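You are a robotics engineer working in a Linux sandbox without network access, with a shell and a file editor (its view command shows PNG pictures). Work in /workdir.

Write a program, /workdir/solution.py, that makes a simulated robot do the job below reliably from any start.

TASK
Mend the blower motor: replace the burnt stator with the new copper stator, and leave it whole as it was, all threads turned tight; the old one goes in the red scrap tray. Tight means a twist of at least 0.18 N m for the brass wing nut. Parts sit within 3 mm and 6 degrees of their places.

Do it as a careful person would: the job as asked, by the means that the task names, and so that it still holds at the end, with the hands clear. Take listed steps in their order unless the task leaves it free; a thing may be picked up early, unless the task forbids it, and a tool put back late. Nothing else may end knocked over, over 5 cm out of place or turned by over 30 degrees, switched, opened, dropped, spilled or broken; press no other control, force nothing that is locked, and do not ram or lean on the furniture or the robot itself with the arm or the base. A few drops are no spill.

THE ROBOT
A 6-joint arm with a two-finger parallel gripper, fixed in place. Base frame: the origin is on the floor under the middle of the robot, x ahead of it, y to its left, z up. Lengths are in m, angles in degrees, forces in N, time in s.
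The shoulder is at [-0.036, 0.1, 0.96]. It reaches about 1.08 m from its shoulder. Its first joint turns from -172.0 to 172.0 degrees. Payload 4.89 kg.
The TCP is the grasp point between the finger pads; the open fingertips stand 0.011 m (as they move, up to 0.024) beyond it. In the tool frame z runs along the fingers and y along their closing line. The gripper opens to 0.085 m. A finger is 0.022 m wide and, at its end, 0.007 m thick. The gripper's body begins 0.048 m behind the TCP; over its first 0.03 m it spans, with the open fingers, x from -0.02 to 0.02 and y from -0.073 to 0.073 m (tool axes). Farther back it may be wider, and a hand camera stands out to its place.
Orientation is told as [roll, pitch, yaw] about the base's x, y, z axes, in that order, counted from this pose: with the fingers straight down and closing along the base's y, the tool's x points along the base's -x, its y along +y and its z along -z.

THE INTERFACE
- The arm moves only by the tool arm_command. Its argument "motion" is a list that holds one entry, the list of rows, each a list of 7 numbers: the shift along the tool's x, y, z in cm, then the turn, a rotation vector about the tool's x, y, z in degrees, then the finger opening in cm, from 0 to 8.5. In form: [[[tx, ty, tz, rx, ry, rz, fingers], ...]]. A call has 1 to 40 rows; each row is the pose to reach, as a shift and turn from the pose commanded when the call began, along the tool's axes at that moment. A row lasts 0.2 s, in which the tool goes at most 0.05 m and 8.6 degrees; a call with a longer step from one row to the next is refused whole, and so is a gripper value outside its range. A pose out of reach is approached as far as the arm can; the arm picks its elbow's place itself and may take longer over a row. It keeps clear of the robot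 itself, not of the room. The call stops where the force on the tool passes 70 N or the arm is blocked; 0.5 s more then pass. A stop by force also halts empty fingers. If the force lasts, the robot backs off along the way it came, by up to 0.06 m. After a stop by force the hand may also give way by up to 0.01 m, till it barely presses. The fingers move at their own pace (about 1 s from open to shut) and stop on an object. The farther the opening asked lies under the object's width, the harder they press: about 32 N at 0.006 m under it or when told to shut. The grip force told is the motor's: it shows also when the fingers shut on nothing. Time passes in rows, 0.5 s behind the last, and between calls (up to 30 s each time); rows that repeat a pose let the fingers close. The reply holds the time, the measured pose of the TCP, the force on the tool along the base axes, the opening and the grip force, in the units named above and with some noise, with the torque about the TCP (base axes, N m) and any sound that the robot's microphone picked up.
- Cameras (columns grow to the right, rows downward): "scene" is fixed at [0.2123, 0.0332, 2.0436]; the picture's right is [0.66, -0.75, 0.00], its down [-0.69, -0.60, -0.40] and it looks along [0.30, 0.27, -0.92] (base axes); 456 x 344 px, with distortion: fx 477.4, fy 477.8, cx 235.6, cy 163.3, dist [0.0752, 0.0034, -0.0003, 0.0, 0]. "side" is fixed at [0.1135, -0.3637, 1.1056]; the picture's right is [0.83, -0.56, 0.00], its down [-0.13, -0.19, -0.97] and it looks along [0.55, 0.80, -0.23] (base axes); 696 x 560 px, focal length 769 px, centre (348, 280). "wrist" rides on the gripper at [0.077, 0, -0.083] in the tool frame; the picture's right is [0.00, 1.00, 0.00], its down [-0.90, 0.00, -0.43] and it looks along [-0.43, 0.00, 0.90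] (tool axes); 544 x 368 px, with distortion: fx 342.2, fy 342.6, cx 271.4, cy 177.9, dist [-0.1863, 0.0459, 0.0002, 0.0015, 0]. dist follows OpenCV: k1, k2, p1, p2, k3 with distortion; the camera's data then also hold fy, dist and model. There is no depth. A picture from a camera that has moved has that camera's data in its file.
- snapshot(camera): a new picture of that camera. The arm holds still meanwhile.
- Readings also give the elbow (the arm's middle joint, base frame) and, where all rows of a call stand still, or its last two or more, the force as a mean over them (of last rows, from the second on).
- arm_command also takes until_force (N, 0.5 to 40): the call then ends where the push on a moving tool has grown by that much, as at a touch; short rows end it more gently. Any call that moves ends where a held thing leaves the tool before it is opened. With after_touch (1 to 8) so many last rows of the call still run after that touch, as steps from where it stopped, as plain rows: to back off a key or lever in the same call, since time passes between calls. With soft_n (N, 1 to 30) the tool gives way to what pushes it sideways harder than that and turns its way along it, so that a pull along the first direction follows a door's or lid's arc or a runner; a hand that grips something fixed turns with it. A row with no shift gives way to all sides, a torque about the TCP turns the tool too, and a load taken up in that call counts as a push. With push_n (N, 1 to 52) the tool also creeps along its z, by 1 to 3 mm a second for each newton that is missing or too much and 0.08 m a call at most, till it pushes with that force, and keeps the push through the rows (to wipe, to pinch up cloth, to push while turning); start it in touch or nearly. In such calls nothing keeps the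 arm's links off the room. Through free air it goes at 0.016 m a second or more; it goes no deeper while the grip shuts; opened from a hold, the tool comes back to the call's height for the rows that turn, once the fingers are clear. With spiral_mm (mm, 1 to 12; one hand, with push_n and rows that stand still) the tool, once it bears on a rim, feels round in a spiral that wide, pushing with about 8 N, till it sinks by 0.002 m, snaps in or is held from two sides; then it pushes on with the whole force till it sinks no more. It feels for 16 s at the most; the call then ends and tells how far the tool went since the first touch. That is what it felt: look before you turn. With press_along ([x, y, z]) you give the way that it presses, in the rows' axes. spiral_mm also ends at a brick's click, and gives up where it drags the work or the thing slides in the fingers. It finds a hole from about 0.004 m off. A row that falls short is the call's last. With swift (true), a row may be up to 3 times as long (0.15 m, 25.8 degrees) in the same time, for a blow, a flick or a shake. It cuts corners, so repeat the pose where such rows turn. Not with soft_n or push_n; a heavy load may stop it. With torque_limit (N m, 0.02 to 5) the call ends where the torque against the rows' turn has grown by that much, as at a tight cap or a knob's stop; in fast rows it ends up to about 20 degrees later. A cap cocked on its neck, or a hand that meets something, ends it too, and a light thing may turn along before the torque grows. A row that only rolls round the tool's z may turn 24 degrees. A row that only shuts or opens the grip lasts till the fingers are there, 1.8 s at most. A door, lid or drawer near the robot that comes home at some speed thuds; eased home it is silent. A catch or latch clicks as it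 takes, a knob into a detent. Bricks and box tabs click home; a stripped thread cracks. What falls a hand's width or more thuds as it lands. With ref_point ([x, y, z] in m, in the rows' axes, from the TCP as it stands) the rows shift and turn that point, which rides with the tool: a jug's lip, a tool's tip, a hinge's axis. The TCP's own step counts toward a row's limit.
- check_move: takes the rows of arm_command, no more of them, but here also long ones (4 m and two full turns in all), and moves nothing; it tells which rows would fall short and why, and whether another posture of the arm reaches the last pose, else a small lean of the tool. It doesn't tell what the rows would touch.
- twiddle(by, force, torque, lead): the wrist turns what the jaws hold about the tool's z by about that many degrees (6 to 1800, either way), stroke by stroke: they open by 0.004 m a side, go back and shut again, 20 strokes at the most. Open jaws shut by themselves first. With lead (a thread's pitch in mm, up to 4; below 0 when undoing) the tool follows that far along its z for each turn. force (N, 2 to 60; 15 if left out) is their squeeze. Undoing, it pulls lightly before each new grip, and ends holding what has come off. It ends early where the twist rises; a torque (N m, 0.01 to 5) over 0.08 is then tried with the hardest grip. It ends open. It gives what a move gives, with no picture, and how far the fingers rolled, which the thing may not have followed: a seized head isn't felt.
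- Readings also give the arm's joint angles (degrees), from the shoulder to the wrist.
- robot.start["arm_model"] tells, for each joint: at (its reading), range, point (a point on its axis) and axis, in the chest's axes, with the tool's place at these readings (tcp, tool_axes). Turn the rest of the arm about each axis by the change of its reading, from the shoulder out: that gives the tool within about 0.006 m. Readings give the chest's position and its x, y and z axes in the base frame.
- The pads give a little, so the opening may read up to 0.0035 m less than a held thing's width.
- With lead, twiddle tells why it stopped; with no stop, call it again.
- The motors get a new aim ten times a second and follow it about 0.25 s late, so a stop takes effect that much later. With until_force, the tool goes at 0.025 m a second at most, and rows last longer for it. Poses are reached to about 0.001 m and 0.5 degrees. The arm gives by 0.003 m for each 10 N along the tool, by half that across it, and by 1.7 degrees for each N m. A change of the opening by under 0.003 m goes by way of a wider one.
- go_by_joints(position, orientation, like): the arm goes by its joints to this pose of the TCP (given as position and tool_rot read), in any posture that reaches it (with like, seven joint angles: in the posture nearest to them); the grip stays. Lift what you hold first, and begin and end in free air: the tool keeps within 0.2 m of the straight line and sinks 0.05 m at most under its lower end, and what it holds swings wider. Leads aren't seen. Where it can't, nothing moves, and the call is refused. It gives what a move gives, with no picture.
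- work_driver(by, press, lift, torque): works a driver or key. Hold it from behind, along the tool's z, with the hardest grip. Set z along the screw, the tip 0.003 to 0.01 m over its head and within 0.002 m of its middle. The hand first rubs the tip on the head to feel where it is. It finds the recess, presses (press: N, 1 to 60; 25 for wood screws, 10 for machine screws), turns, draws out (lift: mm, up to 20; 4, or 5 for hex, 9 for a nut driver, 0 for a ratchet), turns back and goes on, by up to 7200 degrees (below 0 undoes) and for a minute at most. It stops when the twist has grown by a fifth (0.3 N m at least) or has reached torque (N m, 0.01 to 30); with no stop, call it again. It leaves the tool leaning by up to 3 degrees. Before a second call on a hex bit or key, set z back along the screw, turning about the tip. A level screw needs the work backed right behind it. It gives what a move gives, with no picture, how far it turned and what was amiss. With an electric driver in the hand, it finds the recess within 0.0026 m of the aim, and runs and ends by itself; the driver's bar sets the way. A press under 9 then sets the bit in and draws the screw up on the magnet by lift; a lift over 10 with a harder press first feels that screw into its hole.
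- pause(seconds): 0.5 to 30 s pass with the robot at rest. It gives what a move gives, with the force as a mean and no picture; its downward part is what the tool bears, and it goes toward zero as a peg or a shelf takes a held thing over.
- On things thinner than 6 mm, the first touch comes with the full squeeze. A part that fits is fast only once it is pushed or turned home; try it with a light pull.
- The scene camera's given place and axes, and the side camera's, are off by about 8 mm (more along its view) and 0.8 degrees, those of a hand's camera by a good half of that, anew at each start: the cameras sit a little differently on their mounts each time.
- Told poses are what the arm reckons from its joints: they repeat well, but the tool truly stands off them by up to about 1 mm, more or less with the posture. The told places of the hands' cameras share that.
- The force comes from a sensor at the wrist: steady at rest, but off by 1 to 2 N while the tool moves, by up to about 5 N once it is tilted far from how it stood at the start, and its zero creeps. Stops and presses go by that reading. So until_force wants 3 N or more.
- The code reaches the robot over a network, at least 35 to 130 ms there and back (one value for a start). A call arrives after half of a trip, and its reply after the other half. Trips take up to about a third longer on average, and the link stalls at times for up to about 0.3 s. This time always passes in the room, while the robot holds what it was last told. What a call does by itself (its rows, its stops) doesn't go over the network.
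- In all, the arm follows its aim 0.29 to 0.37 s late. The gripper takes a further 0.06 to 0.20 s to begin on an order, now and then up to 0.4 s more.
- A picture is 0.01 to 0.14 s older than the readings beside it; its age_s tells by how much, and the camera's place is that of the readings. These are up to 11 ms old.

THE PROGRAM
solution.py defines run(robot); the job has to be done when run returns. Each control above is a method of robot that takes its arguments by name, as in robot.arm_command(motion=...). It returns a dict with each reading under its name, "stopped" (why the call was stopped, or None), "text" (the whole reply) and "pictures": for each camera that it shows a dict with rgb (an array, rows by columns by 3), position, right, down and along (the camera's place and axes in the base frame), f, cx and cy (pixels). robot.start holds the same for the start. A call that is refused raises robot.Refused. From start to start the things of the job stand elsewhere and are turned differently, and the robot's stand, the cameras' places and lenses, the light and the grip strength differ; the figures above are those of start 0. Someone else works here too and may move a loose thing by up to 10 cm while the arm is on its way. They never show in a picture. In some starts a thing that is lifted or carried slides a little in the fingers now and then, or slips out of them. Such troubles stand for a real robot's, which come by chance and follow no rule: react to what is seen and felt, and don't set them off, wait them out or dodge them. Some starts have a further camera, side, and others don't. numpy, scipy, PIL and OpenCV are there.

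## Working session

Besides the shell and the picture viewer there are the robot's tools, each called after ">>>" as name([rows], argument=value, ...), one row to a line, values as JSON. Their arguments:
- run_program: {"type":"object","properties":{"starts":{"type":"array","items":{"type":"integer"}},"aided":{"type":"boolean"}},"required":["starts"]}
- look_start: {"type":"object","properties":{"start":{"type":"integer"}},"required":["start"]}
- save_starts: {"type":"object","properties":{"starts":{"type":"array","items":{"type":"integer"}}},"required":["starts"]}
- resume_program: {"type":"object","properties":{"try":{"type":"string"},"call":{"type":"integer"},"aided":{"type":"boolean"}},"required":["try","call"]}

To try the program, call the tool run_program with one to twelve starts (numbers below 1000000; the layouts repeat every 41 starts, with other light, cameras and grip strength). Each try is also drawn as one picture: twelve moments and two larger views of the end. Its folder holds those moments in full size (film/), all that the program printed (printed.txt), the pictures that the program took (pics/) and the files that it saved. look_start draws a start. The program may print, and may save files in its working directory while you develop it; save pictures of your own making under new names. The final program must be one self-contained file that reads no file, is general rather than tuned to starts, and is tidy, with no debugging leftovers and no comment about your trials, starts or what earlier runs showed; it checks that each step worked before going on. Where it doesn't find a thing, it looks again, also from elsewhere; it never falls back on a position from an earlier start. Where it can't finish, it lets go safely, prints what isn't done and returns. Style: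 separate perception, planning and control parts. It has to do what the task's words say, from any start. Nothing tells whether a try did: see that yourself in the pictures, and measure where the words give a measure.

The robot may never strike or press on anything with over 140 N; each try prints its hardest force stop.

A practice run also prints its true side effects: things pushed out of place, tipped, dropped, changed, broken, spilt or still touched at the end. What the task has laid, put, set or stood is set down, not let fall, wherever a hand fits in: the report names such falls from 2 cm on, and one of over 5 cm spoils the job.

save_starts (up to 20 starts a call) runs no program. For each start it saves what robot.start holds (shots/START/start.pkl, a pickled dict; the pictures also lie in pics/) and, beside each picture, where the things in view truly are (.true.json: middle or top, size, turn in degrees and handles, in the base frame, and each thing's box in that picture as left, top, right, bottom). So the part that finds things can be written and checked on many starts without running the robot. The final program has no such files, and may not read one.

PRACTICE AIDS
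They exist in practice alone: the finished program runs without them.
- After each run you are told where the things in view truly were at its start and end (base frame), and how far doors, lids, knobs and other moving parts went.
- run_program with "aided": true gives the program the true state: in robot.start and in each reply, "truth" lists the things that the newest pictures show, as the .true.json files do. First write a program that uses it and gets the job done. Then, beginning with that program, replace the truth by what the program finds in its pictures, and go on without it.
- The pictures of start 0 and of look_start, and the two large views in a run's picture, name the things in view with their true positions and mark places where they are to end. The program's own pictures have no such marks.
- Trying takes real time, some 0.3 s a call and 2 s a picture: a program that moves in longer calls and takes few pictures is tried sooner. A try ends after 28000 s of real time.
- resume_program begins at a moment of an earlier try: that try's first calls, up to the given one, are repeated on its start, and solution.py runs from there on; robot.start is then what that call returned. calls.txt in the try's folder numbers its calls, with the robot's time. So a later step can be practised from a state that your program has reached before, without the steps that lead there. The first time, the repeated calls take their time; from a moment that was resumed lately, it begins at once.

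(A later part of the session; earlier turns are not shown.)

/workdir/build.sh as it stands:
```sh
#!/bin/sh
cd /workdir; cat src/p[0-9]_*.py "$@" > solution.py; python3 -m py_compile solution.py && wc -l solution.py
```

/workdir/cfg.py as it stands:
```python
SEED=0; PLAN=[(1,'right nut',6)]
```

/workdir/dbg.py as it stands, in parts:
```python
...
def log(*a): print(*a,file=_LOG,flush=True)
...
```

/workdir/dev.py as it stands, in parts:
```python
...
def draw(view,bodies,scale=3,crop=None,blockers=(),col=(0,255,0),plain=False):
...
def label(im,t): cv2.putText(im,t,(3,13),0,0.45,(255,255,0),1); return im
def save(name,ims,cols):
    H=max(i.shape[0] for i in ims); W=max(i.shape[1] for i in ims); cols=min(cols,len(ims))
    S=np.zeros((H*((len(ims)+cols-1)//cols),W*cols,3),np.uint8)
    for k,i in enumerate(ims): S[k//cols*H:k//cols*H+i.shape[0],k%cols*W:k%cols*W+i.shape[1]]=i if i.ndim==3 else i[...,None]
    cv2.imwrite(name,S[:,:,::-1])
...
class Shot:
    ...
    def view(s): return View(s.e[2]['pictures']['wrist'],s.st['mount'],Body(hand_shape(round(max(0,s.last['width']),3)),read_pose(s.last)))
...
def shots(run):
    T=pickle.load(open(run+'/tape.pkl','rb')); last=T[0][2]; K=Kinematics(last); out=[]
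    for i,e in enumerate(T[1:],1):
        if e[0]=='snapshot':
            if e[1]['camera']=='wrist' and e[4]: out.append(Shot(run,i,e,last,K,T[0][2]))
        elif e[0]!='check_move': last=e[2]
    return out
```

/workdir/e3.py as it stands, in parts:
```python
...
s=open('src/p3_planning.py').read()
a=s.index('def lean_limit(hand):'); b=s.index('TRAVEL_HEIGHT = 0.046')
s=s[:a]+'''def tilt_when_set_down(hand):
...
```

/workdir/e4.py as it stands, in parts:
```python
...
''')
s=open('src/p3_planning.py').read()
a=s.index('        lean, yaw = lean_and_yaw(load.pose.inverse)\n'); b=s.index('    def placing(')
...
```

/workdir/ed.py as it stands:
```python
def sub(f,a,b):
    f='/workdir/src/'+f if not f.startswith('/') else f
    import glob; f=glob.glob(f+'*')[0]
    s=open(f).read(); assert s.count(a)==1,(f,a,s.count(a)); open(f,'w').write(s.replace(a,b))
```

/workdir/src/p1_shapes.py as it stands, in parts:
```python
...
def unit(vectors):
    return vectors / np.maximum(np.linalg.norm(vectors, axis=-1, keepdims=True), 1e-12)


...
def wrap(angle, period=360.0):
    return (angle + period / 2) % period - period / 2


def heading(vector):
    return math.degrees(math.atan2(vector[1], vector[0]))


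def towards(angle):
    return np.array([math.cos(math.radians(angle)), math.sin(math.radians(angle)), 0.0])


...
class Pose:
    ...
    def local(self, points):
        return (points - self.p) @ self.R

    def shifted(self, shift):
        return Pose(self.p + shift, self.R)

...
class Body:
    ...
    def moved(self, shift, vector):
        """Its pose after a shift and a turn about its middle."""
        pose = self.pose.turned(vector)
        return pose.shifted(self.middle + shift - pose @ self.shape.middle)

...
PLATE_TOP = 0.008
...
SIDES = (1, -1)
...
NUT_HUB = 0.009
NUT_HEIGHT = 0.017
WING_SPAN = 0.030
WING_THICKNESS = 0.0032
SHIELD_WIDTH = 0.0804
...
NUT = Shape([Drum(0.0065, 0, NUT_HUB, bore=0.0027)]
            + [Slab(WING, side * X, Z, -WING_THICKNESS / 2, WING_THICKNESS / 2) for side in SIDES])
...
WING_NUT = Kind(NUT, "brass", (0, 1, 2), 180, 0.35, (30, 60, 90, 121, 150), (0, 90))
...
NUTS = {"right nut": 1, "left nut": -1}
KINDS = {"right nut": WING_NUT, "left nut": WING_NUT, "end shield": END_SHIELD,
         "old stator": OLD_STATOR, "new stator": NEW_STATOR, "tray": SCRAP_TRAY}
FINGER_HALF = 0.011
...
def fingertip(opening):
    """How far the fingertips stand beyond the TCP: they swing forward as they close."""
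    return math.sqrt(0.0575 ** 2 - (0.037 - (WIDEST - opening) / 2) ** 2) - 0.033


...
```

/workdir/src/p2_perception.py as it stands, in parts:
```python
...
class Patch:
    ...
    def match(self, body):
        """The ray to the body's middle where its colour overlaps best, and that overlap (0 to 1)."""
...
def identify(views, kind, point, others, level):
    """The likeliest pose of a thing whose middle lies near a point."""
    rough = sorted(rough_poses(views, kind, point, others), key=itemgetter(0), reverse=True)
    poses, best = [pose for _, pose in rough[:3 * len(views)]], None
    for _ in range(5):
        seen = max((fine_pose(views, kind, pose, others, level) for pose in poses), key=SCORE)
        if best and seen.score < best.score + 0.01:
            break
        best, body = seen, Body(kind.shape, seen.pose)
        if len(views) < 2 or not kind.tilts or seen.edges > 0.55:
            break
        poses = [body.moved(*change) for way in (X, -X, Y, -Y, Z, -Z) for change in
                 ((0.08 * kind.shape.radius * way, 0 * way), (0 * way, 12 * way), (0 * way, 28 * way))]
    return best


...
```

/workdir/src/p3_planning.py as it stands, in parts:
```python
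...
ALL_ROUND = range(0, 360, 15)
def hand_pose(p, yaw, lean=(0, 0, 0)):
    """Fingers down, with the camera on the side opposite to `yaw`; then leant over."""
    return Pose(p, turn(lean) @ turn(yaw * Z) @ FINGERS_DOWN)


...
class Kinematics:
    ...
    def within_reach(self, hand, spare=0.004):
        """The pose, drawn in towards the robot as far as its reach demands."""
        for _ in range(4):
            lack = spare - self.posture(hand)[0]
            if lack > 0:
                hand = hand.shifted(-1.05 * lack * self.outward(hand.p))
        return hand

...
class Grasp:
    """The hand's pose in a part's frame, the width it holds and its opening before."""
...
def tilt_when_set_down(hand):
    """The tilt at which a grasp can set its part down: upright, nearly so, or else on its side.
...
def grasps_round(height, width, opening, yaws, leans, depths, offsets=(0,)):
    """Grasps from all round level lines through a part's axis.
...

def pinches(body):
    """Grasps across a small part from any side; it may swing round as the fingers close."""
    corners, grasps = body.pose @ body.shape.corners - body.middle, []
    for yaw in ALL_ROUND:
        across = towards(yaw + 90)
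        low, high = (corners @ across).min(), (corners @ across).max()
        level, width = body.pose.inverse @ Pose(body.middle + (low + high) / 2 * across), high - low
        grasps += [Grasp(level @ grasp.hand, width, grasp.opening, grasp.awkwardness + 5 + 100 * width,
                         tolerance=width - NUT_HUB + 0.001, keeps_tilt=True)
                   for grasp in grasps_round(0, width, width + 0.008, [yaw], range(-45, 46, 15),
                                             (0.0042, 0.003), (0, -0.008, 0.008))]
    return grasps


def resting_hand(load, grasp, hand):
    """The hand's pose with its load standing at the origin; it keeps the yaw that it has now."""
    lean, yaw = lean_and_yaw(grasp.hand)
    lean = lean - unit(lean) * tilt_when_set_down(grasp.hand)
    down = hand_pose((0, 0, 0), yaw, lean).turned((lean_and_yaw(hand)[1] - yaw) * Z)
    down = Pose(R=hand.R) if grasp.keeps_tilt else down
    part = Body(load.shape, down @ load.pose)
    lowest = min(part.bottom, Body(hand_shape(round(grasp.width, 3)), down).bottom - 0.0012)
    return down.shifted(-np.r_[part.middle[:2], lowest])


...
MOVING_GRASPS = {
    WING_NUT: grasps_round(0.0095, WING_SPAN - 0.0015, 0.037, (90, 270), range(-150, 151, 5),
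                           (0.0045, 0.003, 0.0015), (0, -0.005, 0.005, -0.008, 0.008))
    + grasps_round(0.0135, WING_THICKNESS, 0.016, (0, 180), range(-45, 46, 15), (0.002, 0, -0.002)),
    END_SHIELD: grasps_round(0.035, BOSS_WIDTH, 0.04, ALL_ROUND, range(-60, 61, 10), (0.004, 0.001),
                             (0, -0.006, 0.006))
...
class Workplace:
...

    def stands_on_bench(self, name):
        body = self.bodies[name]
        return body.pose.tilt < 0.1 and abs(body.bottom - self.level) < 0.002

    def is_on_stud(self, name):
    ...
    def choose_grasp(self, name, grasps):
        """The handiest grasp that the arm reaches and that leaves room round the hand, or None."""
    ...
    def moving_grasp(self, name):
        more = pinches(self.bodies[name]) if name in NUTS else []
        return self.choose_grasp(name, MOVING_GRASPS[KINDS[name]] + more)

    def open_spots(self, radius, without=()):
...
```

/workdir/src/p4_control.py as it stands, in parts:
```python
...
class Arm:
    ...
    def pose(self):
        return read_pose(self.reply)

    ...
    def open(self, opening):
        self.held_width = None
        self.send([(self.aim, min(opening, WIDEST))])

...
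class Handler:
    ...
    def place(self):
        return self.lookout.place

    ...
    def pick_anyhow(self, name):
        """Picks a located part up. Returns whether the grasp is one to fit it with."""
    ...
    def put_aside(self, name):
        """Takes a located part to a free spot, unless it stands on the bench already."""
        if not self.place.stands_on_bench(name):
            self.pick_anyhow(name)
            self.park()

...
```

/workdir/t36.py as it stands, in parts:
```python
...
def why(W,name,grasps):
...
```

>>> run_program(starts=[0,1,3,5,7,8,12,22], aided=true)

```text
start 0: the program ran to its end; ended at 866 s after 403 calls; force stops 0; side effects: none; picture: runs/029_start0/film.png
truly, at the start (base frame, m): new copper stator middle [0.73, 0.301, 0.754], turned -39.0 degrees; motor rotor middle [0.68, 0.43, 0.818], turned -90.0 degrees; motor end shield middle [0.68, 0.43, 0.821], turned -90.0 degrees; brass wing nut middle [0.68, 0.477, 0.837], turned -90.0 degrees; brass wing nut middle [0.68, 0.383, 0.837], turned -90.0 degrees; burnt stator middle [0.68, 0.43, 0.797], turned -90.0 degrees; motor scrap top [0.59, 0.155, 0.739], turned -94.0 degrees
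truly, at the end (base frame, m): new copper stator middle [0.73, 0.301, 0.754], turned -39.0 degrees; motor rotor middle [0.68, 0.43, 0.818], turned -90.0 degrees; motor end shield middle [0.68, 0.43, 0.822], turned -90.0 degrees; brass wing nut middle [0.68, 0.477, 0.837], turned -90.0 degrees; brass wing nut middle [0.559, 0.331, 0.743], turned -152.0 degrees; burnt stator middle [0.68, 0.43, 0.797], turned -90.0 degrees; motor scrap top [0.59, 0.155, 0.739], turned -94.0 degrees; red scrap tray middle [0.59, 0.155, 0.749], turned -94.0 degrees; rotor block middle [0.765, 0.595, 0.747], turned -90.0 degrees; blower motor leaflet middle [0.938, 0.429, 0.868], turned -92.0 degrees; green plug middle [0.677, -0.039, 0.741], turned -90.0 degrees; green lead middle [0.58, -0.065, 0.738]
calls 403 t 865.5 cpu 65

start 1: the program ran to its end; ended at 558 s after 253 calls; force stops 0; side effects: none; picture: runs/029_start1/film.png
truly, at the start (base frame, m): new copper stator middle [0.784, 0.445, 0.754], turned -54.0 degrees; motor rotor middle [0.672, 0.502, 0.818], turned -45.0 degrees; motor end shield middle [0.672, 0.502, 0.821], turned -45.0 degrees; brass wing nut middle [0.638, 0.536, 0.837], turned -45.0 degrees; brass wing nut middle [0.705, 0.469, 0.837], turned -45.0 degrees; burnt stator middle [0.672, 0.502, 0.797], turned -45.0 degrees; motor scrap top [0.732, 0.281, 0.739], turned -59.0 degrees; red scrap tray middle [0.732, 0.281, 0.749], turned -59.0 degrees
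truly, at the end (base frame, m): new copper stator middle [0.784, 0.445, 0.754], turned -54.0 degrees; motor rotor middle [0.672, 0.502, 0.818], turned -45.0 degrees; motor end shield middle [0.672, 0.502, 0.822], turned -45.0 degrees; brass wing nut middle [0.638, 0.536, 0.837], turned -45.0 degrees; brass wing nut middle [0.592, 0.411, 0.743], turned 81.0 degrees; burnt stator middle [0.672, 0.502, 0.797], turned -45.0 degrees; motor scrap top [0.732, 0.281, 0.739], turned -59.0 degrees; red scrap tray middle [0.732, 0.281, 0.749], turned -59.0 degrees; rotor block middle [0.615, 0.679, 0.747], turned -45.0 degrees; blower motor leaflet middle [0.87, 0.659, 0.868], turned -46.0 degrees
calls 253 t 558.1 cpu 38

start 3: the program ran to its end; ended at 905 s after 432 calls; force stops 0; side effects: none; picture: runs/029_start3/film.png
truly, at the start (base frame, m): new copper stator middle [0.771, 0.366, 0.754], turned -65.0 degrees; motor rotor middle [0.73, 0.48, 0.818], turned -90.0 degrees; motor end shield middle [0.73, 0.48, 0.821], turned -90.0 degrees; brass wing nut middle [0.73, 0.527, 0.837], turned -90.0 degrees; brass wing nut middle [0.73, 0.433, 0.837], turned -90.0 degrees; burnt stator middle [0.73, 0.48, 0.797], turned -90.0 degrees; motor scrap top [0.695, 0.205, 0.739], turned -117.0 degrees
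truly, at the end (base frame, m): new copper stator middle [0.771, 0.366, 0.754], turned -65.0 degrees; motor rotor middle [0.73, 0.48, 0.818], turned -90.0 degrees; motor end shield middle [0.73, 0.48, 0.822], turned -90.0 degrees; brass wing nut middle [0.73, 0.527, 0.837], turned -90.0 degrees; brass wing nut middle [0.617, 0.338, 0.743], turned -150.0 degrees; burnt stator middle [0.73, 0.48, 0.797], turned -90.0 degrees; motor scrap top [0.695, 0.205, 0.739], turned -117.0 degrees; red scrap tray middle [0.695, 0.205, 0.749], turned -117.0 degrees; green plug middle [0.727, 0.011, 0.741], turned -90.0 degrees; green lead middle [0.63, -0.015, 0.738]; rotor block middle [0.815, 0.645, 0.747], turned -90.0 degrees; blower motor leaflet middle [0.969, 0.557, 0.868], turned -90.0 degrees; green plug middle [0.727, -0.041, 0.741], turned -90.0 degrees
calls 432 t 905.3 cpu 76

start 5: the program ran to its end; ended at 377 s after 130 calls; force stops 0; side effects: none; picture: runs/029_start5/film.png
truly, at the start (base frame, m): new copper stator middle [0.268, -0.771, 0.754], turned -176.0 degrees; motor rotor middle [0.38, -0.73, 0.818], turned 180.0 degrees; motor end shield middle [0.38, -0.73, 0.821], turned -180.0 degrees; brass wing nut middle [0.427, -0.73, 0.837], turned -180.0 degrees; brass wing nut middle [0.333, -0.73, 0.837], turned -180.0 degrees; burnt stator middle [0.38, -0.73, 0.797], turned -180.0 degrees; motor scrap top [0.14, -0.708, 0.739], turned -169.0 degrees
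truly, at the end (base frame, m): new copper stator middle [0.268, -0.771, 0.754], turned -176.0 degrees; motor rotor middle [0.38, -0.73, 0.818], turned 180.0 degrees; motor end shield middle [0.38, -0.73, 0.821], turned -180.0 degrees; brass wing nut middle [0.427, -0.73, 0.837], turned -180.0 degrees; brass wing nut middle [0.278, -0.779, 0.744], turned 59.0 degrees; burnt stator middle [0.38, -0.73, 0.797], turned -180.0 degrees; motor scrap top [0.14, -0.708, 0.739], turned -169.0 degrees; blower motor leaflet middle [0.259, -0.934, 0.868], turned 177.0 degrees; red scrap tray middle [0.14, -0.708, 0.749], turned -169.0 degrees; rotor block middle [0.545, -0.815, 0.747], turned -180.0 degrees
failed right nut the same step goes wrong again and again
calls 130 t 376.5 cpu 78

start 7: the program ran to its end; ended at 531 s after 204 calls; force stops 0; side effects: none; picture: runs/029_start7/film.png
truly, at the start (base frame, m): new copper stator middle [0.902, -0.04, 0.754], turned 106.0 degrees; motor rotor middle [0.83, 0.08, 0.818], turned -90.0 degrees; motor end shield middle [0.83, 0.08, 0.821], turned -90.0 degrees; brass wing nut middle [0.83, 0.127, 0.837], turned -90.0 degrees; brass wing nut middle [0.83, 0.033, 0.837], turned -90.0 degrees; burnt stator middle [0.83, 0.08, 0.797], turned -90.0 degrees; motor scrap top [0.751, -0.181, 0.739], turned -79.0 degrees; red scrap tray middle [0.751, -0.181, 0.749], turned -79.0 degrees
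truly, at the end (base frame, m): new copper stator middle [0.902, -0.04, 0.754], turned 106.0 degrees; motor rotor middle [0.83, 0.08, 0.818], turned -90.0 degrees; motor end shield middle [0.83, 0.08, 0.822], turned -90.0 degrees; brass wing nut middle [0.83, 0.127, 0.837], turned -90.0 degrees; brass wing nut middle [0.857, -0.014, 0.741], turned -115.0 degrees; burnt stator middle [0.83, 0.08, 0.797], turned -90.0 degrees; motor scrap top [0.751, -0.181, 0.739], turned -79.0 degrees; blower motor leaflet middle [1.085, 0.047, 0.868], turned -91.0 degrees; red scrap tray middle [0.751, -0.181, 0.749], turned -79.0 degrees; rotor block middle [0.915, 0.245, 0.747], turned -90.0 degrees
failed right nut the same step goes wrong again and again
calls 204 t 530.9 cpu 75

start 8: the program ran to its end; ended at 854 s after 408 calls; force stops 0; side effects: none; picture: runs/029_start8/film.png
truly, at the start (base frame, m): new copper stator middle [0.638, 0.517, 0.754], turned -153.0 degrees; motor rotor middle [0.68, 0.63, 0.818], turned -90.0 degrees; motor end shield middle [0.68, 0.63, 0.821], turned -90.0 degrees; brass wing nut middle [0.68, 0.677, 0.837], turned -90.0 degrees; brass wing nut middle [0.68, 0.583, 0.837], turned -90.0 degrees; burnt stator middle [0.68, 0.63, 0.797], turned -90.0 degrees; motor scrap top [0.605, 0.345, 0.739], turned -89.0 degrees
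truly, at the end (base frame, m): new copper stator middle [0.638, 0.517, 0.754], turned -153.0 degrees; motor rotor middle [0.68, 0.63, 0.818], turned -90.0 degrees; motor end shield middle [0.68, 0.63, 0.822], turned -90.0 degrees; brass wing nut middle [0.68, 0.677, 0.837], turned -90.0 degrees; brass wing nut middle [0.528, 0.71, 0.743], turned 6.0 degrees; burnt stator middle [0.68, 0.63, 0.797], turned -90.0 degrees; motor scrap top [0.605, 0.345, 0.739], turned -89.0 degrees; rotor block middle [0.765, 0.795, 0.747], turned -90.0 degrees; red scrap tray middle [0.605, 0.345, 0.749], turned -89.0 degrees; blower motor leaflet middle [0.941, 0.617, 0.868], turned -89.0 degrees
calls 408 t 854.0 cpu 74

start 12: the program ran to its end; ended at 848 s after 399 calls; force stops 0; side effects: none; picture: runs/029_start12/film.png
truly, at the start (base frame, m): new copper stator middle [0.598, 0.369, 0.754], turned 165.0 degrees; motor rotor middle [0.68, 0.48, 0.818], turned -90.0 degrees; motor end shield middle [0.68, 0.48, 0.821], turned -90.0 degrees; brass wing nut middle [0.68, 0.527, 0.837], turned -90.0 degrees; brass wing nut middle [0.68, 0.433, 0.837], turned -90.0 degrees; burnt stator middle [0.68, 0.48, 0.797], turned -90.0 degrees; motor scrap top [0.695, 0.19, 0.739], turned -81.0 degrees
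truly, at the end (base frame, m): new copper stator middle [0.598, 0.369, 0.754], turned 165.0 degrees; motor rotor middle [0.68, 0.48, 0.818], turned -90.0 degrees; motor end shield middle [0.68, 0.48, 0.822], turned -90.0 degrees; brass wing nut middle [0.68, 0.527, 0.837], turned -90.0 degrees; brass wing nut middle [0.557, 0.552, 0.743], turned -41.0 degrees; burnt stator middle [0.68, 0.48, 0.797], turned -90.0 degrees; motor scrap top [0.695, 0.19, 0.739], turned -81.0 degrees; rotor block middle [0.765, 0.645, 0.747], turned -90.0 degrees; blower motor leaflet middle [0.941, 0.468, 0.868], turned -91.0 degrees; red scrap tray middle [0.695, 0.19, 0.749], turned -81.0 degrees
calls 399 t 847.6 cpu 75

start 22: the program ran to its end; ended at 376 s after 135 calls; force stops 0; side effects: none; picture: runs/029_start22/film.png
truly, at the start (base frame, m): new copper stator middle [0.695, 0.343, 0.754], turned -116.0 degrees; motor rotor middle [0.73, 0.48, 0.818], turned -90.0 degrees; motor end shield middle [0.73, 0.48, 0.821], turned -90.0 degrees; brass wing nut middle [0.73, 0.527, 0.837], turned -90.0 degrees; brass wing nut middle [0.73, 0.433, 0.837], turned -90.0 degrees; burnt stator middle [0.73, 0.48, 0.797], turned -90.0 degrees; motor scrap top [0.72, 0.187, 0.739], turned -85.0 degrees
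truly, at the end (base frame, m): new copper stator middle [0.695, 0.343, 0.754], turned -116.0 degrees; motor rotor middle [0.73, 0.48, 0.818], turned -90.0 degrees; motor end shield middle [0.73, 0.48, 0.822], turned -90.0 degrees; brass wing nut middle [0.73, 0.527, 0.837], turned -90.0 degrees; brass wing nut middle [0.664, 0.398, 0.742], turned -132.0 degrees; burnt stator middle [0.73, 0.48, 0.797], turned -90.0 degrees; motor scrap top [0.72, 0.187, 0.739], turned -85.0 degrees; red scrap tray middle [0.72, 0.187, 0.749], turned -85.0 degrees; blower motor leaflet middle [0.966, 0.465, 0.868], turned -90.0 degrees; rotor block middle [0.815, 0.645, 0.747], turned -90.0 degrees
failed right nut the same step goes wrong again and again
calls 135 t 376.1 cpu 68
```

```bash
cd /workdir; for s in 0 1 3 5 7 8 12 22; do echo "s$s: $(grep -E '^(CYCLE|UPSET)' runs/029_start$s/log.txt | sed 's/CYCLE ok right nut/ok/; s/the right nut//; s/UPSET/U/' | cut -c1-38 | tr '\n' ';')"; done; cat > t37.py <<'E'
exec(open('t35.py').read().split("rng=")[0]); exec('def why'+open('t36.py').read().split('def why')[1].split('for k,tilt')[0])
ims=[]
for st in (5,7,22):
    S=shots('runs/029_start%d'%st); s=S[-1]; W=s.place(); b=W.bodies['right nut']
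    print(st,W.motor.local(b.middle).round(3),round(b.pose.tilt),W.motor.local(W.bodies['new stator'].middle).round(3),why(W,'right nut',pinches(b)))
    ims.append(label(draw(s.view(),[b],1.6,130,plain=True),s.id))
save('v/a.png',ims,3)
E
python3 t37.py
```

```text
s0: ok 70 s;U 120  is not where it was;ok 50 s;U 155 the fingers missed ;ok 155 s;U 239 the fingers missed ;ok 141 s;U 344 the part slipped out of the fing;ok 139 s;ok 72 s;
s1: ok 67 s;ok 71 s;ok 30 s;ok 64 s;ok 42 s;ok 36 s;
s3: ok 67 s;ok 72 s;ok 63 s;ok 70 s;U 296  does not come to stand upright;ok 177 s;U 330 the fingers missed ;U 408  does not come to stand upright;ok 210 s;
s5: U 83 there is no way to grasp ;U 89 there is no way to grasp ;U 95 there is no way to grasp ;U 101 there is no way to grasp ;U 107 there is no way to grasp ;U 113 there is no way to grasp ;U 119 there is no way to grasp ;U 125 there is no way to grasp ;CYCLE failed right nut the same step g;
s7: ok 73 s;ok 78 s;U 157 there is no way to grasp ;U 163 there is no way to grasp ;U 169 there is no way to grasp ;U 175 there is no way to grasp ;U 181 there is no way to grasp ;U 187 there is no way to grasp ;U 193 there is no way to grasp ;U 199 there is no way to grasp ;CYCLE failed right nut the same step g;
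s8: U 60 the part slipped out of the finge;ok 28 s;U 130 the fingers missed ;U 147 the part slipped out of the fing;ok 201 s;ok 106 s;ok 28 s;ok 74 s;U 347 the part slipped out of the fing;U 367 the part slipped out of the fing;U 384 the part slipped out of the fing;ok 145 s;
s12: U 152  does not come to stand upright;ok 187 s;ok 102 s;U 236 the part slipped out of the fing;U 246  is not where it was;U 265 the part slipped out of the fing;ok 158 s;ok 67 s;ok 72 s;ok 29 s;
s22: U 88 there is no way to grasp ;U 94 there is no way to grasp ;U 100 there is no way to grasp ;U 106 there is no way to grasp ;U 112 there is no way to grasp ;U 118 there is no way to grasp ;U 124 there is no way to grasp ;U 130 there is no way to grasp ;CYCLE failed right nut the same step g;
5 [0.102 0.049 0.008] 0 [0.112 0.041 0.019] {'floor': 286, 'tray:10': 7, 'new stator:0': 43, 'new stator:1': 46, 'new stator:3': 52, 'end shield:8': 12, 'base:2': 30, 'base:8': 11, 'new stator:2': 3, 'base:3': 40, 'base:7': 32, 'new stator:4': 55, 'reach': 228, 'hover reach': 24, 'end shield:5': 14, 'base:5': 12, 'base:10': 32, 'end shield:10': 4, 'new stator:5': 6, 'base:9': 11, 'base:0': 43, 'end shield:2': 17}
7 [0.094 0.027 0.006] 88 [0.121 0.072 0.02 ] {'floor': 376, 'base:2': 55, 'base:0': 100, 'reach': 202, 'hover reach': 38, 'new stator:4': 13, 'tray:10': 2, 'new stator:3': 2, 'new stator:5': 2, 'base:3': 72, 'base:7': 62, 'base:8': 13, 'base:5': 43, 'new stator:1': 8, 'new stator:0': 5, 'new stator:2': 3, 'base:9': 10, 'base:10': 2}
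22 [ 0.082 -0.066  0.007] 84 [ 0.137 -0.036  0.02 ] {'floor': 414, 'new stator:3': 4, 'base:0': 147, 'new stator:4': 39, 'end shield:2': 2, 'base:7': 10, 'hover reach': 26, 'base:8': 14, 'reach': 114, 'new stator:5': 7, 'base:3': 143, 'end shield:8': 5, 'base:5': 16, 'end shield:5': 2, 'new stator:1': 14, 'new stator:0': 4, 'base:10': 17, 'base:9': 7, 'new stator:2': 7, 'end shield:10': 2, 'base:2': 14}
```

View /workdir/v/a.png

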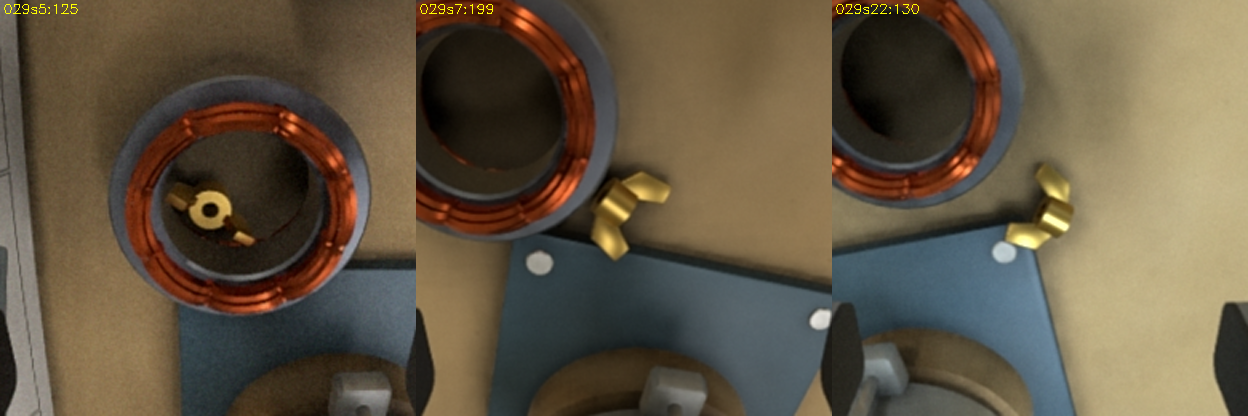

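```bash
cd /workdir; cat > tk.py <<'E'
import re,sys,glob
for f in sorted(glob.glob('runs/%s*/log.txt'%sys.argv[1])):
    out=[]
    for l in open(f):
        if m:=re.match(r'IDENT (\d+) .*ed (\S+) .*tilt (\d+)/(\S+)',l): x='%s'%m[4] if abs(int(m[3])-int(m[4]))<6 else '%s?%s'%(m[3],m[4]); out.append(x)
        elif m:=re.match(r'TOOK .* lean (\d+) in part (\d+) w (\S+)/(\S+)',l): out.append('T(%s,%s,%.0f/%.0f)'%(m[1],m[2],float(m[3])*1000,float(m[4])*1000) if int(m[2]) or int(m[1]) else 'T')
        elif m:=re.match(r'UPSET (\d+) (.*)',l):
            w=[k for k in ('missed','slipped','not where','upright','no way','met','caught','stopped') if k in m[2]]; out.append('!%s@%s'%(w[0] if w else m[2],m[1]))
        elif m:=re.match(r'DROP \d+ (\S+ \S+)',l): out.append('\n  '+(m[1].split()[0] if len(sys.argv)>2 else ''))
        elif m:=re.match(r'(STUCK|CYCLE f).*',l): out.append(m[0])
    t=' '.join(out); t=re.sub(r'(\S+ !no way@\d+ )(\S+ !no way@\d+ )+',r'\1... ',t)
    print(f.split('/')[1]); print('\n'.join(l for l in t.split('\n')[1:] if len(l.split())>int(len(sys.argv)>2)+3))
E
python3 tk.py 029
```

```text
029_start0
   90 T(38,55,29/28) 0 0 T 
   0 !not where@120 0 T 
   121 !missed@155 90 T(0,91,17/24) 90 T(0,91,17/17) 90 T(14,80,28/28) 0 0 T 
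   90 !missed@239 90 T(15,105,30/28) 90 T(23,70,28/28) 0 0 T 
   121 T(4,125,29/28) 121 121 T(51,70,29/28) 0 T !slipped@344 0 T 
   90 T(26,65,29/28) 0 0 T
029_start1
   90 T(16,75,28/28) 0 0 T 
   90 T(29,60,29/28) 0 0 T 
   0 0 T(5,5,30/28) 0 T 
   0 0 0 T 
029_start12
   115?90 T(15,115,13/19) 90 T(0,90,17/18) 90 T(0,90,17/17) 90 T(26,65,29/28) 0 0 !upright@152 0 T 
   90 90 T(0,92,13/19) 90 T(16,75,29/28) 0 0 T 
   121 T(4,125,28/28) !slipped@236 90 !not where@246 90 T(18,70,29/28) !slipped@265 90 T(36,55,29/28) 0 0 T 
   90 T(50,40,29/28) 0 T 
   90 90 T(37,55,29/28) 0 0 T 
029_start22
   87 !no way@88 ... STUCK 130 the same step goes wrong again and again CYCLE failed right nut the same step goes wrong again and again
029_start3
   0 T 0 T 
   90 T(11,85,29/28) 0 0 T 
   0 T 0 T 
   90 T(17,75,28/28) 0 0 T 
   90 T(0,92,17/18) 90 T(0,92,17/18) 90 T(0,87,17/18) 90 T(16,75,29/28) 0 0 !upright@296 0 T 
   121 !missed@330 90 T(0,92,17/18) 90 T(0,93,17/17) 90 T(0,91,17/17) 90 T(12,85,29/28) 0 0 !upright@408 0 T
029_start5
   1 1 !no way@83 ... STUCK 125 the same step goes wrong again and again CYCLE failed right nut the same step goes wrong again and again
029_start7
   90 T(6,85,30/28) 0 0 T 
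   121 T(34,85,28/28) 0 0 T 
   90 !no way@157 ... STUCK 199 the same step goes wrong again and again CYCLE failed right nut the same step goes wrong again and again
029_start8
   90 !missed@130 90 T(5,90,30/28) !slipped@147 90 T(0,88,17/18) 90 T(0,88,17/17) 90 T(13,80,29/28) 0 0 T 
   90 T(0,91,17/21) 90 T(14,80,29/28) 0 0 T 
   90 T(36,55,30/28) 0 0 T 
   90 90 T(37,55,28/28) !slipped@347 90 90 T(35,55,29/28) !slipped@367 90 90 T(6,85,30/28) !slipped@384 0 T
```

```bash
cd /workdir; p(){ awk -v a=$2 -v b=$3 '/^  [0-9]+ /{n=$1} n>=a&&n<=b' runs/029_start$1/log.txt | grep -v snap | sed 's/[a-z_]*\.[a-z_]*\.//' | cut -c1-150; echo; }; p 8 125 130; p 8 343 347;  p 8 381 384; p 12 232 236; p 0 236 239;  p 3 327 330
```

```text
  125 t282 move 1  0.5699 0.6619 0.8008 | -11.0 0.6 -17.4 F -0.7 0.3 -0.1 Tz 0.03 w 0.0374 0.1  
  126 t285 feel 10 until=4 0.568 0.6549 0.7637 | -11.0 0.6 -17.4 F -0.2 0.5 -0.3 Tz 0.03 w 0.0374 0.0  
JUDGE 127 left nut ov 0.89 ed 0.72 err [-0.6 -0.2  0.4] tilt 91/90 dyaw -0.7
  128 t286 move 2  0.5679 0.6551 0.7638 | -11.5 0.6 -16.9 F 0.5 0.8 -0.3 Tz -0.01 w 0.0374 0.1  
  129 t287 open 1  0.568 0.655 0.7639 | -11.5 0.6 -16.9 F 0.15 0.71 -0.05 Tz -0.01 w 0.0202 0.7  
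  130 t289 open 1  0.5679 0.6547 0.7632 | -11.0 0.6 -16.9 F 0.05 0.85 -0.12 Tz 0.01 w 0.0367 0.1  
UPSET 130 the fingers missed the right nut

  343 t721 move 2  0.5494 0.5937 0.7638 | -6.2 -36.2 81.7 F -1.2 -3.3 -2.4 Tz 0.04 w 0.0371 0.0  
  344 t722 move 2  0.5482 0.5941 0.7641 | -6.2 -36.2 81.7 F -0.6 -3.6 -2.1 Tz 0.08 w 0.0374 0.1  
  345 t724 open 1  0.5488 0.595 0.764 | -6.2 -36.2 81.7 F -0.68 -3.44 -1.99 Tz 0.06 w 0.0284 26.4  
TOOK right nut lean 37 in part 55 w 0.0284/0.0285
  346 t728 feel 14 until=20 0.5373 0.5617 0.8095 | -6.2 -36.2 81.7 F -0.7 -2.9 -2.6 Tz 0.06 w 0.0281 25.4  
  347 t730 move 20  0.5295 0.5725 0.8084 | -24.3 -2.3 103.1 F -0.1 -1.3 -2.0 Tz 0.09 w 0.0187 0.1 stopped in row 10: the held thing left the tool; the
UPSET 347 the part slipped out of the fingers

  381 t795 move 2  0.4804 0.6958 0.7629 | 4.9 -3.8 -75.0 F 0.8 -1.3 -1.1 Tz 0.02 w 0.0367 0.2  
  382 t796 open 1  0.4804 0.6958 0.7628 | 4.9 -3.8 -75.0 F 0.65 -1.34 -1.32 Tz 0.01 w 0.0299 22.8  
TOOK right nut lean 6 in part 85 w 0.0299/0.0285
  383 t799 feel 11 until=20 0.4756 0.6981 0.806 | 4.9 -3.8 -75.0 F 0.8 -1.4 -1.8 Tz 0.0 w 0.0299 23.2  
  384 t807 move 39  0.5069 0.7052 0.8051 | -24.2 46.2 133.6 F 1.4 -1.4 -0.5 Tz 0.09 w 0.0202 0.0 stopped in row 36: the held thing left the tool; the 
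UPSET 384 the part slipped out of the fingers

  232 t514 feel 10 until=4 0.59 0.5115 0.7613 | -0.5 -3.7 -7.9 F -0.5 0.5 0.6 Tz -0.04 w 0.0371 0.1  
JUDGE 233 left nut ov 0.87 ed 0.70 err [ 0.5  0.2 -0.4] tilt 121/121 dyaw -0.0
  234 t516 move 2  0.5899 0.5115 0.7613 | -0.5 -3.7 -7.9 F -0.6 0.1 0.7 Tz -0.03 w 0.0371 0.1  
  235 t517 open 1  0.5896 0.5117 0.7622 | -0.4 -3.7 -7.9 F -0.45 0.48 2.02 Tz -0.04 w 0.0283 25.5  
TOOK right nut lean 4 in part 125 w 0.0283/0.0285
  236 t519 feel 11 until=20 0.5893 0.5124 0.7708 | -0.5 -3.7 -7.9 F -0.8 0.4 0.1 Tz -0.01 w 0.0192 0.1 stopped in row 5: the held thing left the tool;
UPSET 236 the part slipped out of the fingers

JUDGE 236 left nut ov 0.88 ed 0.53 err [-0.7 -0.4 -0. ] tilt 90/90 dyaw -1.0
  237 t514 move 2  0.6553 0.555 0.7617 | 4.4 -4.4 -62.3 F 0.3 -0.4 0.3 Tz 0.01 w 0.0364 0.0  
  238 t516 open 1  0.6561 0.5553 0.7635 | 4.4 -4.7 -62.4 F 0.28 -0.54 3.35 Tz -0.02 w 0.0207 3.6 stopped in row 1: the held thing left the tool; the c
  239 t517 open 1  0.6557 0.5551 0.7616 | 4.4 -4.7 -62.3 F 0.34 -0.34 1.17 Tz 0.0 w 0.0367 0.0  
UPSET 239 the fingers missed the right nut

JUDGE 327 left nut ov 0.80 ed 0.51 err [1.1 0.1 0.3] tilt 122/121 dyaw 4.3
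  328 t706 move 2  0.6388 0.3505 0.7622 | 5.5 -47.4 39.9 F -0.5 1.7 -1.1 Tz -0.19 w 0.0378 0.0  
  329 t707 open 1  0.6392 0.3499 0.7637 | 5.4 -47.5 40.4 F -0.31 0.75 0.97 Tz -0.23 w 0.0205 1.8  
  330 t709 open 1  0.6392 0.3498 0.764 | 5.6 -47.4 40.4 F -0.29 2.17 -1.01 Tz -0.17 w 0.0371 0.1  
UPSET 330 the fingers missed the right nut
```

```bash
cd /workdir; cat > t38.py <<'E'
exec(open('t35.py').read().split("rng=")[0]); exec('def why'+open('t36.py').read().split('def why')[1].split('for k,tilt')[0])
import re
for st in (0,3,8,12):
    S=shots('runs/029_start%d'%st); L=open('runs/029_start%d/log.txt'%st).read()
    for m in re.finditer(r'JUDGE (\d+) [^\n]*\n(?:  [^\n]*\n)*TOOK right nut lean 0 in part (\d\d+) w 0.01',L):
        s=[s for s in S if s.i==int(m[1])][0]; W=s.place(); b=W.bodies['right nut']
        print(s.id,W.motor.local(b.middle).round(3),'roll %.1f'%np.degrees(b.pose.R[2,0]),'bottom %.1f'%((b.bottom-W.level)*1000),'out %.0f'%wrap(heading(b.pose.axis)-heading(b.middle)),why(W,'right nut',MOVING_GRASPS[WING_NUT]))
E
python3 t38.py
```

```text
029s0:166 [-0.075 -0.072  0.005] roll -6.1 bottom -1.2 out -173 {'floor': 397, 'base:3': 13, 'base:5': 1, 'hover reach': 20, 'reach': 275, 'base:2': 1, 'base:0': 13}
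029s0:183 [-0.07  -0.122  0.005] roll -9.3 bottom -1.0 out -147 {'floor': 582, 'hover reach': 58, 'reach': 80}
029s3:231 [ 0.092 -0.084  0.006] roll 16.0 bottom -0.0 out -89 {'floor': 720}
029s3:248 [ 0.092 -0.121  0.006] roll 16.7 bottom -0.0 out -91 {'floor': 720}
029s3:265 [ 0.092 -0.122  0.007] roll 17.5 bottom -0.1 out -91 {'floor': 720}
029s3:341 [ 0.118 -0.084  0.005] roll 10.5 bottom -1.1 out -174 {'floor': 405, 'hover reach': 42, 'reach': 273}
029s3:360 [ 0.141 -0.103  0.006] roll 13.4 bottom -0.5 out -177 {'floor': 387, 'hover reach': 36, 'reach': 297}
029s3:379 [ 0.141 -0.102  0.006] roll 9.9 bottom -0.7 out -178 {'floor': 357, 'hover reach': 39, 'reach': 324}
029s8:160 [-0.013 -0.122  0.007] roll 11.8 bottom -0.2 out 75 {'reach': 120, 'hover reach': 78, 'floor': 522}
029s8:177 [-0.012 -0.121  0.006] roll 10.4 bottom -0.7 out 71 {'reach': 148, 'hover reach': 56, 'floor': 516}
029s8:231 [ 0.065 -0.083  0.007] roll 5.5 bottom 0.4 out -132 {'reach': 150, 'hover reach': 36, 'floor': 406, 'base:2': 5, 'base:0': 60, 'base:3': 58, 'base:5': 5}
029s12:105 [-0.028 -0.123  0.007] roll -12.8 bottom 0.2 out -165 {'floor': 543, 'hover reach': 44, 'reach': 103}
029s12:122 [-0.032 -0.122  0.006] roll -13.1 bottom -0.3 out -163 {'floor': 552, 'hover reach': 48, 'reach': 90}
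029s12:181 [-0.085 -0.067  0.004] roll 2.3 bottom -2.9 out -169 {'floor': 430, 'base:3': 17, 'hover reach': 21, 'reach': 237, 'base:0': 15}
```

```bash
cd /workdir; cat > e6.py <<'E'
from ed import sub
s=open('src/p3_planning.py').read()
a=s.index('def pinches(body):'); b=s.index('def resting_hand(')
s=s[:a]+'''def low_hand(point, yaw, lean, opening):
    """The hand's pose with its pads over a point and their lower corners at that point's height."""
    hand = hand_pose(point, yaw, lean * towards(yaw + 90))
    side = -math.copysign(FINGER_HALF, hand.R[2, 0])
    past = side * (1 - abs(lean) / 45) ** 2 * unit(hand.R[:, 0] * (1, 1, 0))
    return hand.shifted(past - hand.R @ (side, 0, fingertip(opening)))


def nut_grasps(nut, floor):
    """Grasps of a wing nut, however it lies, with the fingertips at a given height.

    Held across its wings it can be righted. Pinched from another side it may swing round
    as the fingers close, and it is only moved.
    """
    corners, wings = nut.pose @ NUT.corners, nut.pose @ WING_ENDS
    if not nut.bottom - 0.004 < floor < nut.top - 0.003:
        return
    lines = [(yaw, nut.pose @ (NUT_HUB / 2 * Z), True) for yaw in ALL_ROUND]
    if wings[:, 2].min() > floor:
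        lines += [(heading(wings[1] - wings[0]) + 90 * side, wings.mean(axis=0), False) for side in SIDES]
    for yaw, centre, pinch in lines:
        across = towards(yaw + 90)
        spread = (corners[corners[:, 2] > floor - 0.001] - centre) @ across
        width, middle = np.ptp(spread), centre + (spread.min() + spread.max()) / 2 * across
        for lean in np.arange(-45, 46, 15 if pinch else 7.5):
            hand = nut.pose.inverse @ low_hand(np.r_[middle[:2], floor], yaw, lean, width + 0.008)
            cost = 2 + (lean / 30) ** 2
            if pinch:
                yield Grasp(hand, width, width + 0.008, cost + 6 + 100 * width,
                            tolerance=max(0.003, width - NUT_HUB + 0.001), keeps_tilt=True)
            elif tilt_when_set_down(hand) < 90:
                yield Grasp(hand, width, width + 0.008, cost + (tilt_when_set_down(hand) / 25) ** 2, 0.004)


'''+s[b:]
open('src/p3_planning.py','w').write(s)
sub('p3','''    WING_NUT: grasps_round(0.0095, WING_SPAN - 0.0015, 0.037, (90, 270), range(-150, 151, 5),
                           (0.0045, 0.003, 0.0015), (0, -0.005, 0.005, -0.008, 0.008))
    + grasps_round(0.0135, WING_THICKNESS, 0.016, (0, 180), range(-45, 46, 15), (0.002, 0, -0.002)),
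''','''    WING_NUT: grasps_round(0.0135, WING_THICKNESS, 0.016, (0, 180), range(-45, 46, 15), (0.002, 0, -0.002)),
''')
sub('p3','''        more = pinches(self.bodies[name]) if name in NUTS else []
        return self.choose_grasp(name, MOVING_GRASPS[KINDS[name]] + more)
''','''        body, grasps = self.bodies[name], list(MOVING_GRASPS[KINDS[name]])
        if name in NUTS:
            for support in (self.level, self.level + PLATE_TOP, body.bottom + 0.001):
                grasps += nut_grasps(body, support + 0.0011)
        return self.choose_grasp(name, grasps)
''')
sub('p1','WING_SPAN = 0.030\n','WING_ENDS = np.array([(side * 0.015, 0, 0.015) for side in SIDES])\n')
sub('p3','''    def stands_on_bench(self, name):
        body = self.bodies[name]
        return body.pose.tilt < 0.1 and abs(body.bottom - self.level) < 0.002
''','''    def is_on_bench(self, name):
        return self.bodies[name].bottom < self.level + 0.0025
''')
sub('p4','''unless it stands on the bench already."""
        if not self.place.stands_on_bench(name):''','''unless it is on the bench already."""
        if not self.place.is_on_bench(name):''')
sub('p4','''        for _ in range(4):
            if self.pick_anyhow(name):''','''        for _ in range(5):
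            if self.pick_anyhow(name):''')
E
python3 e6.py; cat > t39.py <<'E'
exec(open('dev.py').read())
import re
for st in (0,3,8,12,7,22):
    S=shots('runs/029_start%d'%st); L=open('runs/029_start%d/log.txt'%st).read(); out=[]
    ids=[int(m[1]) for m in re.finditer(r'JUDGE (\d+) [^\n]*tilt (?:[89]\d|1\d\d)/[^\n]*\n(?:  [^\n]*\n)*(?:TOOK|UPSET)',L)]+([S[-1].i] if st in (7,22) else [])
    t0=time.time()
    for s in [s for s in S if s.i in ids]:
        W=s.place(); b=W.bodies['right nut']; g=W.moving_grasp('right nut')
        out.append('%.0f/%.0f:'%(b.pose.tilt,np.degrees(b.pose.R[2,0]))+('none' if g is None else '%s%.0f>%.0f w%.0f'%('P' if g.keeps_tilt else 'S',180-(b.pose@g.hand).tilt,0 if g.keeps_tilt else tilt_when_set_down(g.hand),g.width*1000)))
    print(st,'  '.join(out),'%.1fs'%((time.time()-t0)/len(out)))
E
python3 t39.py
```

```text
0 92/5:S30>7 w30  119/1:S45>19 w30  91/-6:P0>0 w23  91/-9:S15>21 w30  93/-6:S15>23 w30  90/-4:P0>0 w16  90/-5:P0>0 w14  92/6:S15>22 w30  121/0:P0>0 w15  121/1:S37>29 w30  90/-7:S22>13 w30 0.2s
3 90/9:S15>20 w30  89/9:S15>19 w30  92/16:S15>22 w30  92/17:S15>22 w30  87/17:S15>17 w30  89/9:S15>19 w30  122/-4:S37>30 w30  92/10:S15>22 w30  93/13:S15>23 w30  91/10:S15>21 w30  91/10:S15>21 w30 0.1s
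8 91/11:P0>0 w14  91/-5:P0>0 w13  88/12:S15>18 w30  88/10:S15>18 w30  90/9:S15>20 w30  91/6:P0>0 w14  90/-9:S15>20 w30  91/-6:S15>21 w30  92/5:S15>22 w30  90/-5:S15>20 w30  89/-5:S15>19 w30 0.2s
12 115/2:P15>0 w24  90/-13:S15>20 w30  90/-13:S15>20 w30  91/-5:S15>21 w30  92/2:P0>0 w19  91/4:S15>21 w30  121/1:P0>0 w20  87/-5:S8>25 w30  90/-6:S15>20 w30  90/0:S15>20 w30  92/0:S15>22 w30 0.2s
7 90/3:S8>28 w30  119/-2:P0>0 w11  88/-7:P0>0 w20 0.3s
22 84/-17:P0>0 w14 0.3s
```

```bash
cd /workdir; echo "SEED=1; PLAN=[(2,'right nut',3),(3,'end shield',3),(4,'new stator',2),(4,'old stator',2)]" > cfg.py; ./build.sh dbg.py exH.py cfg.py
```

```text
2198 solution.py
```

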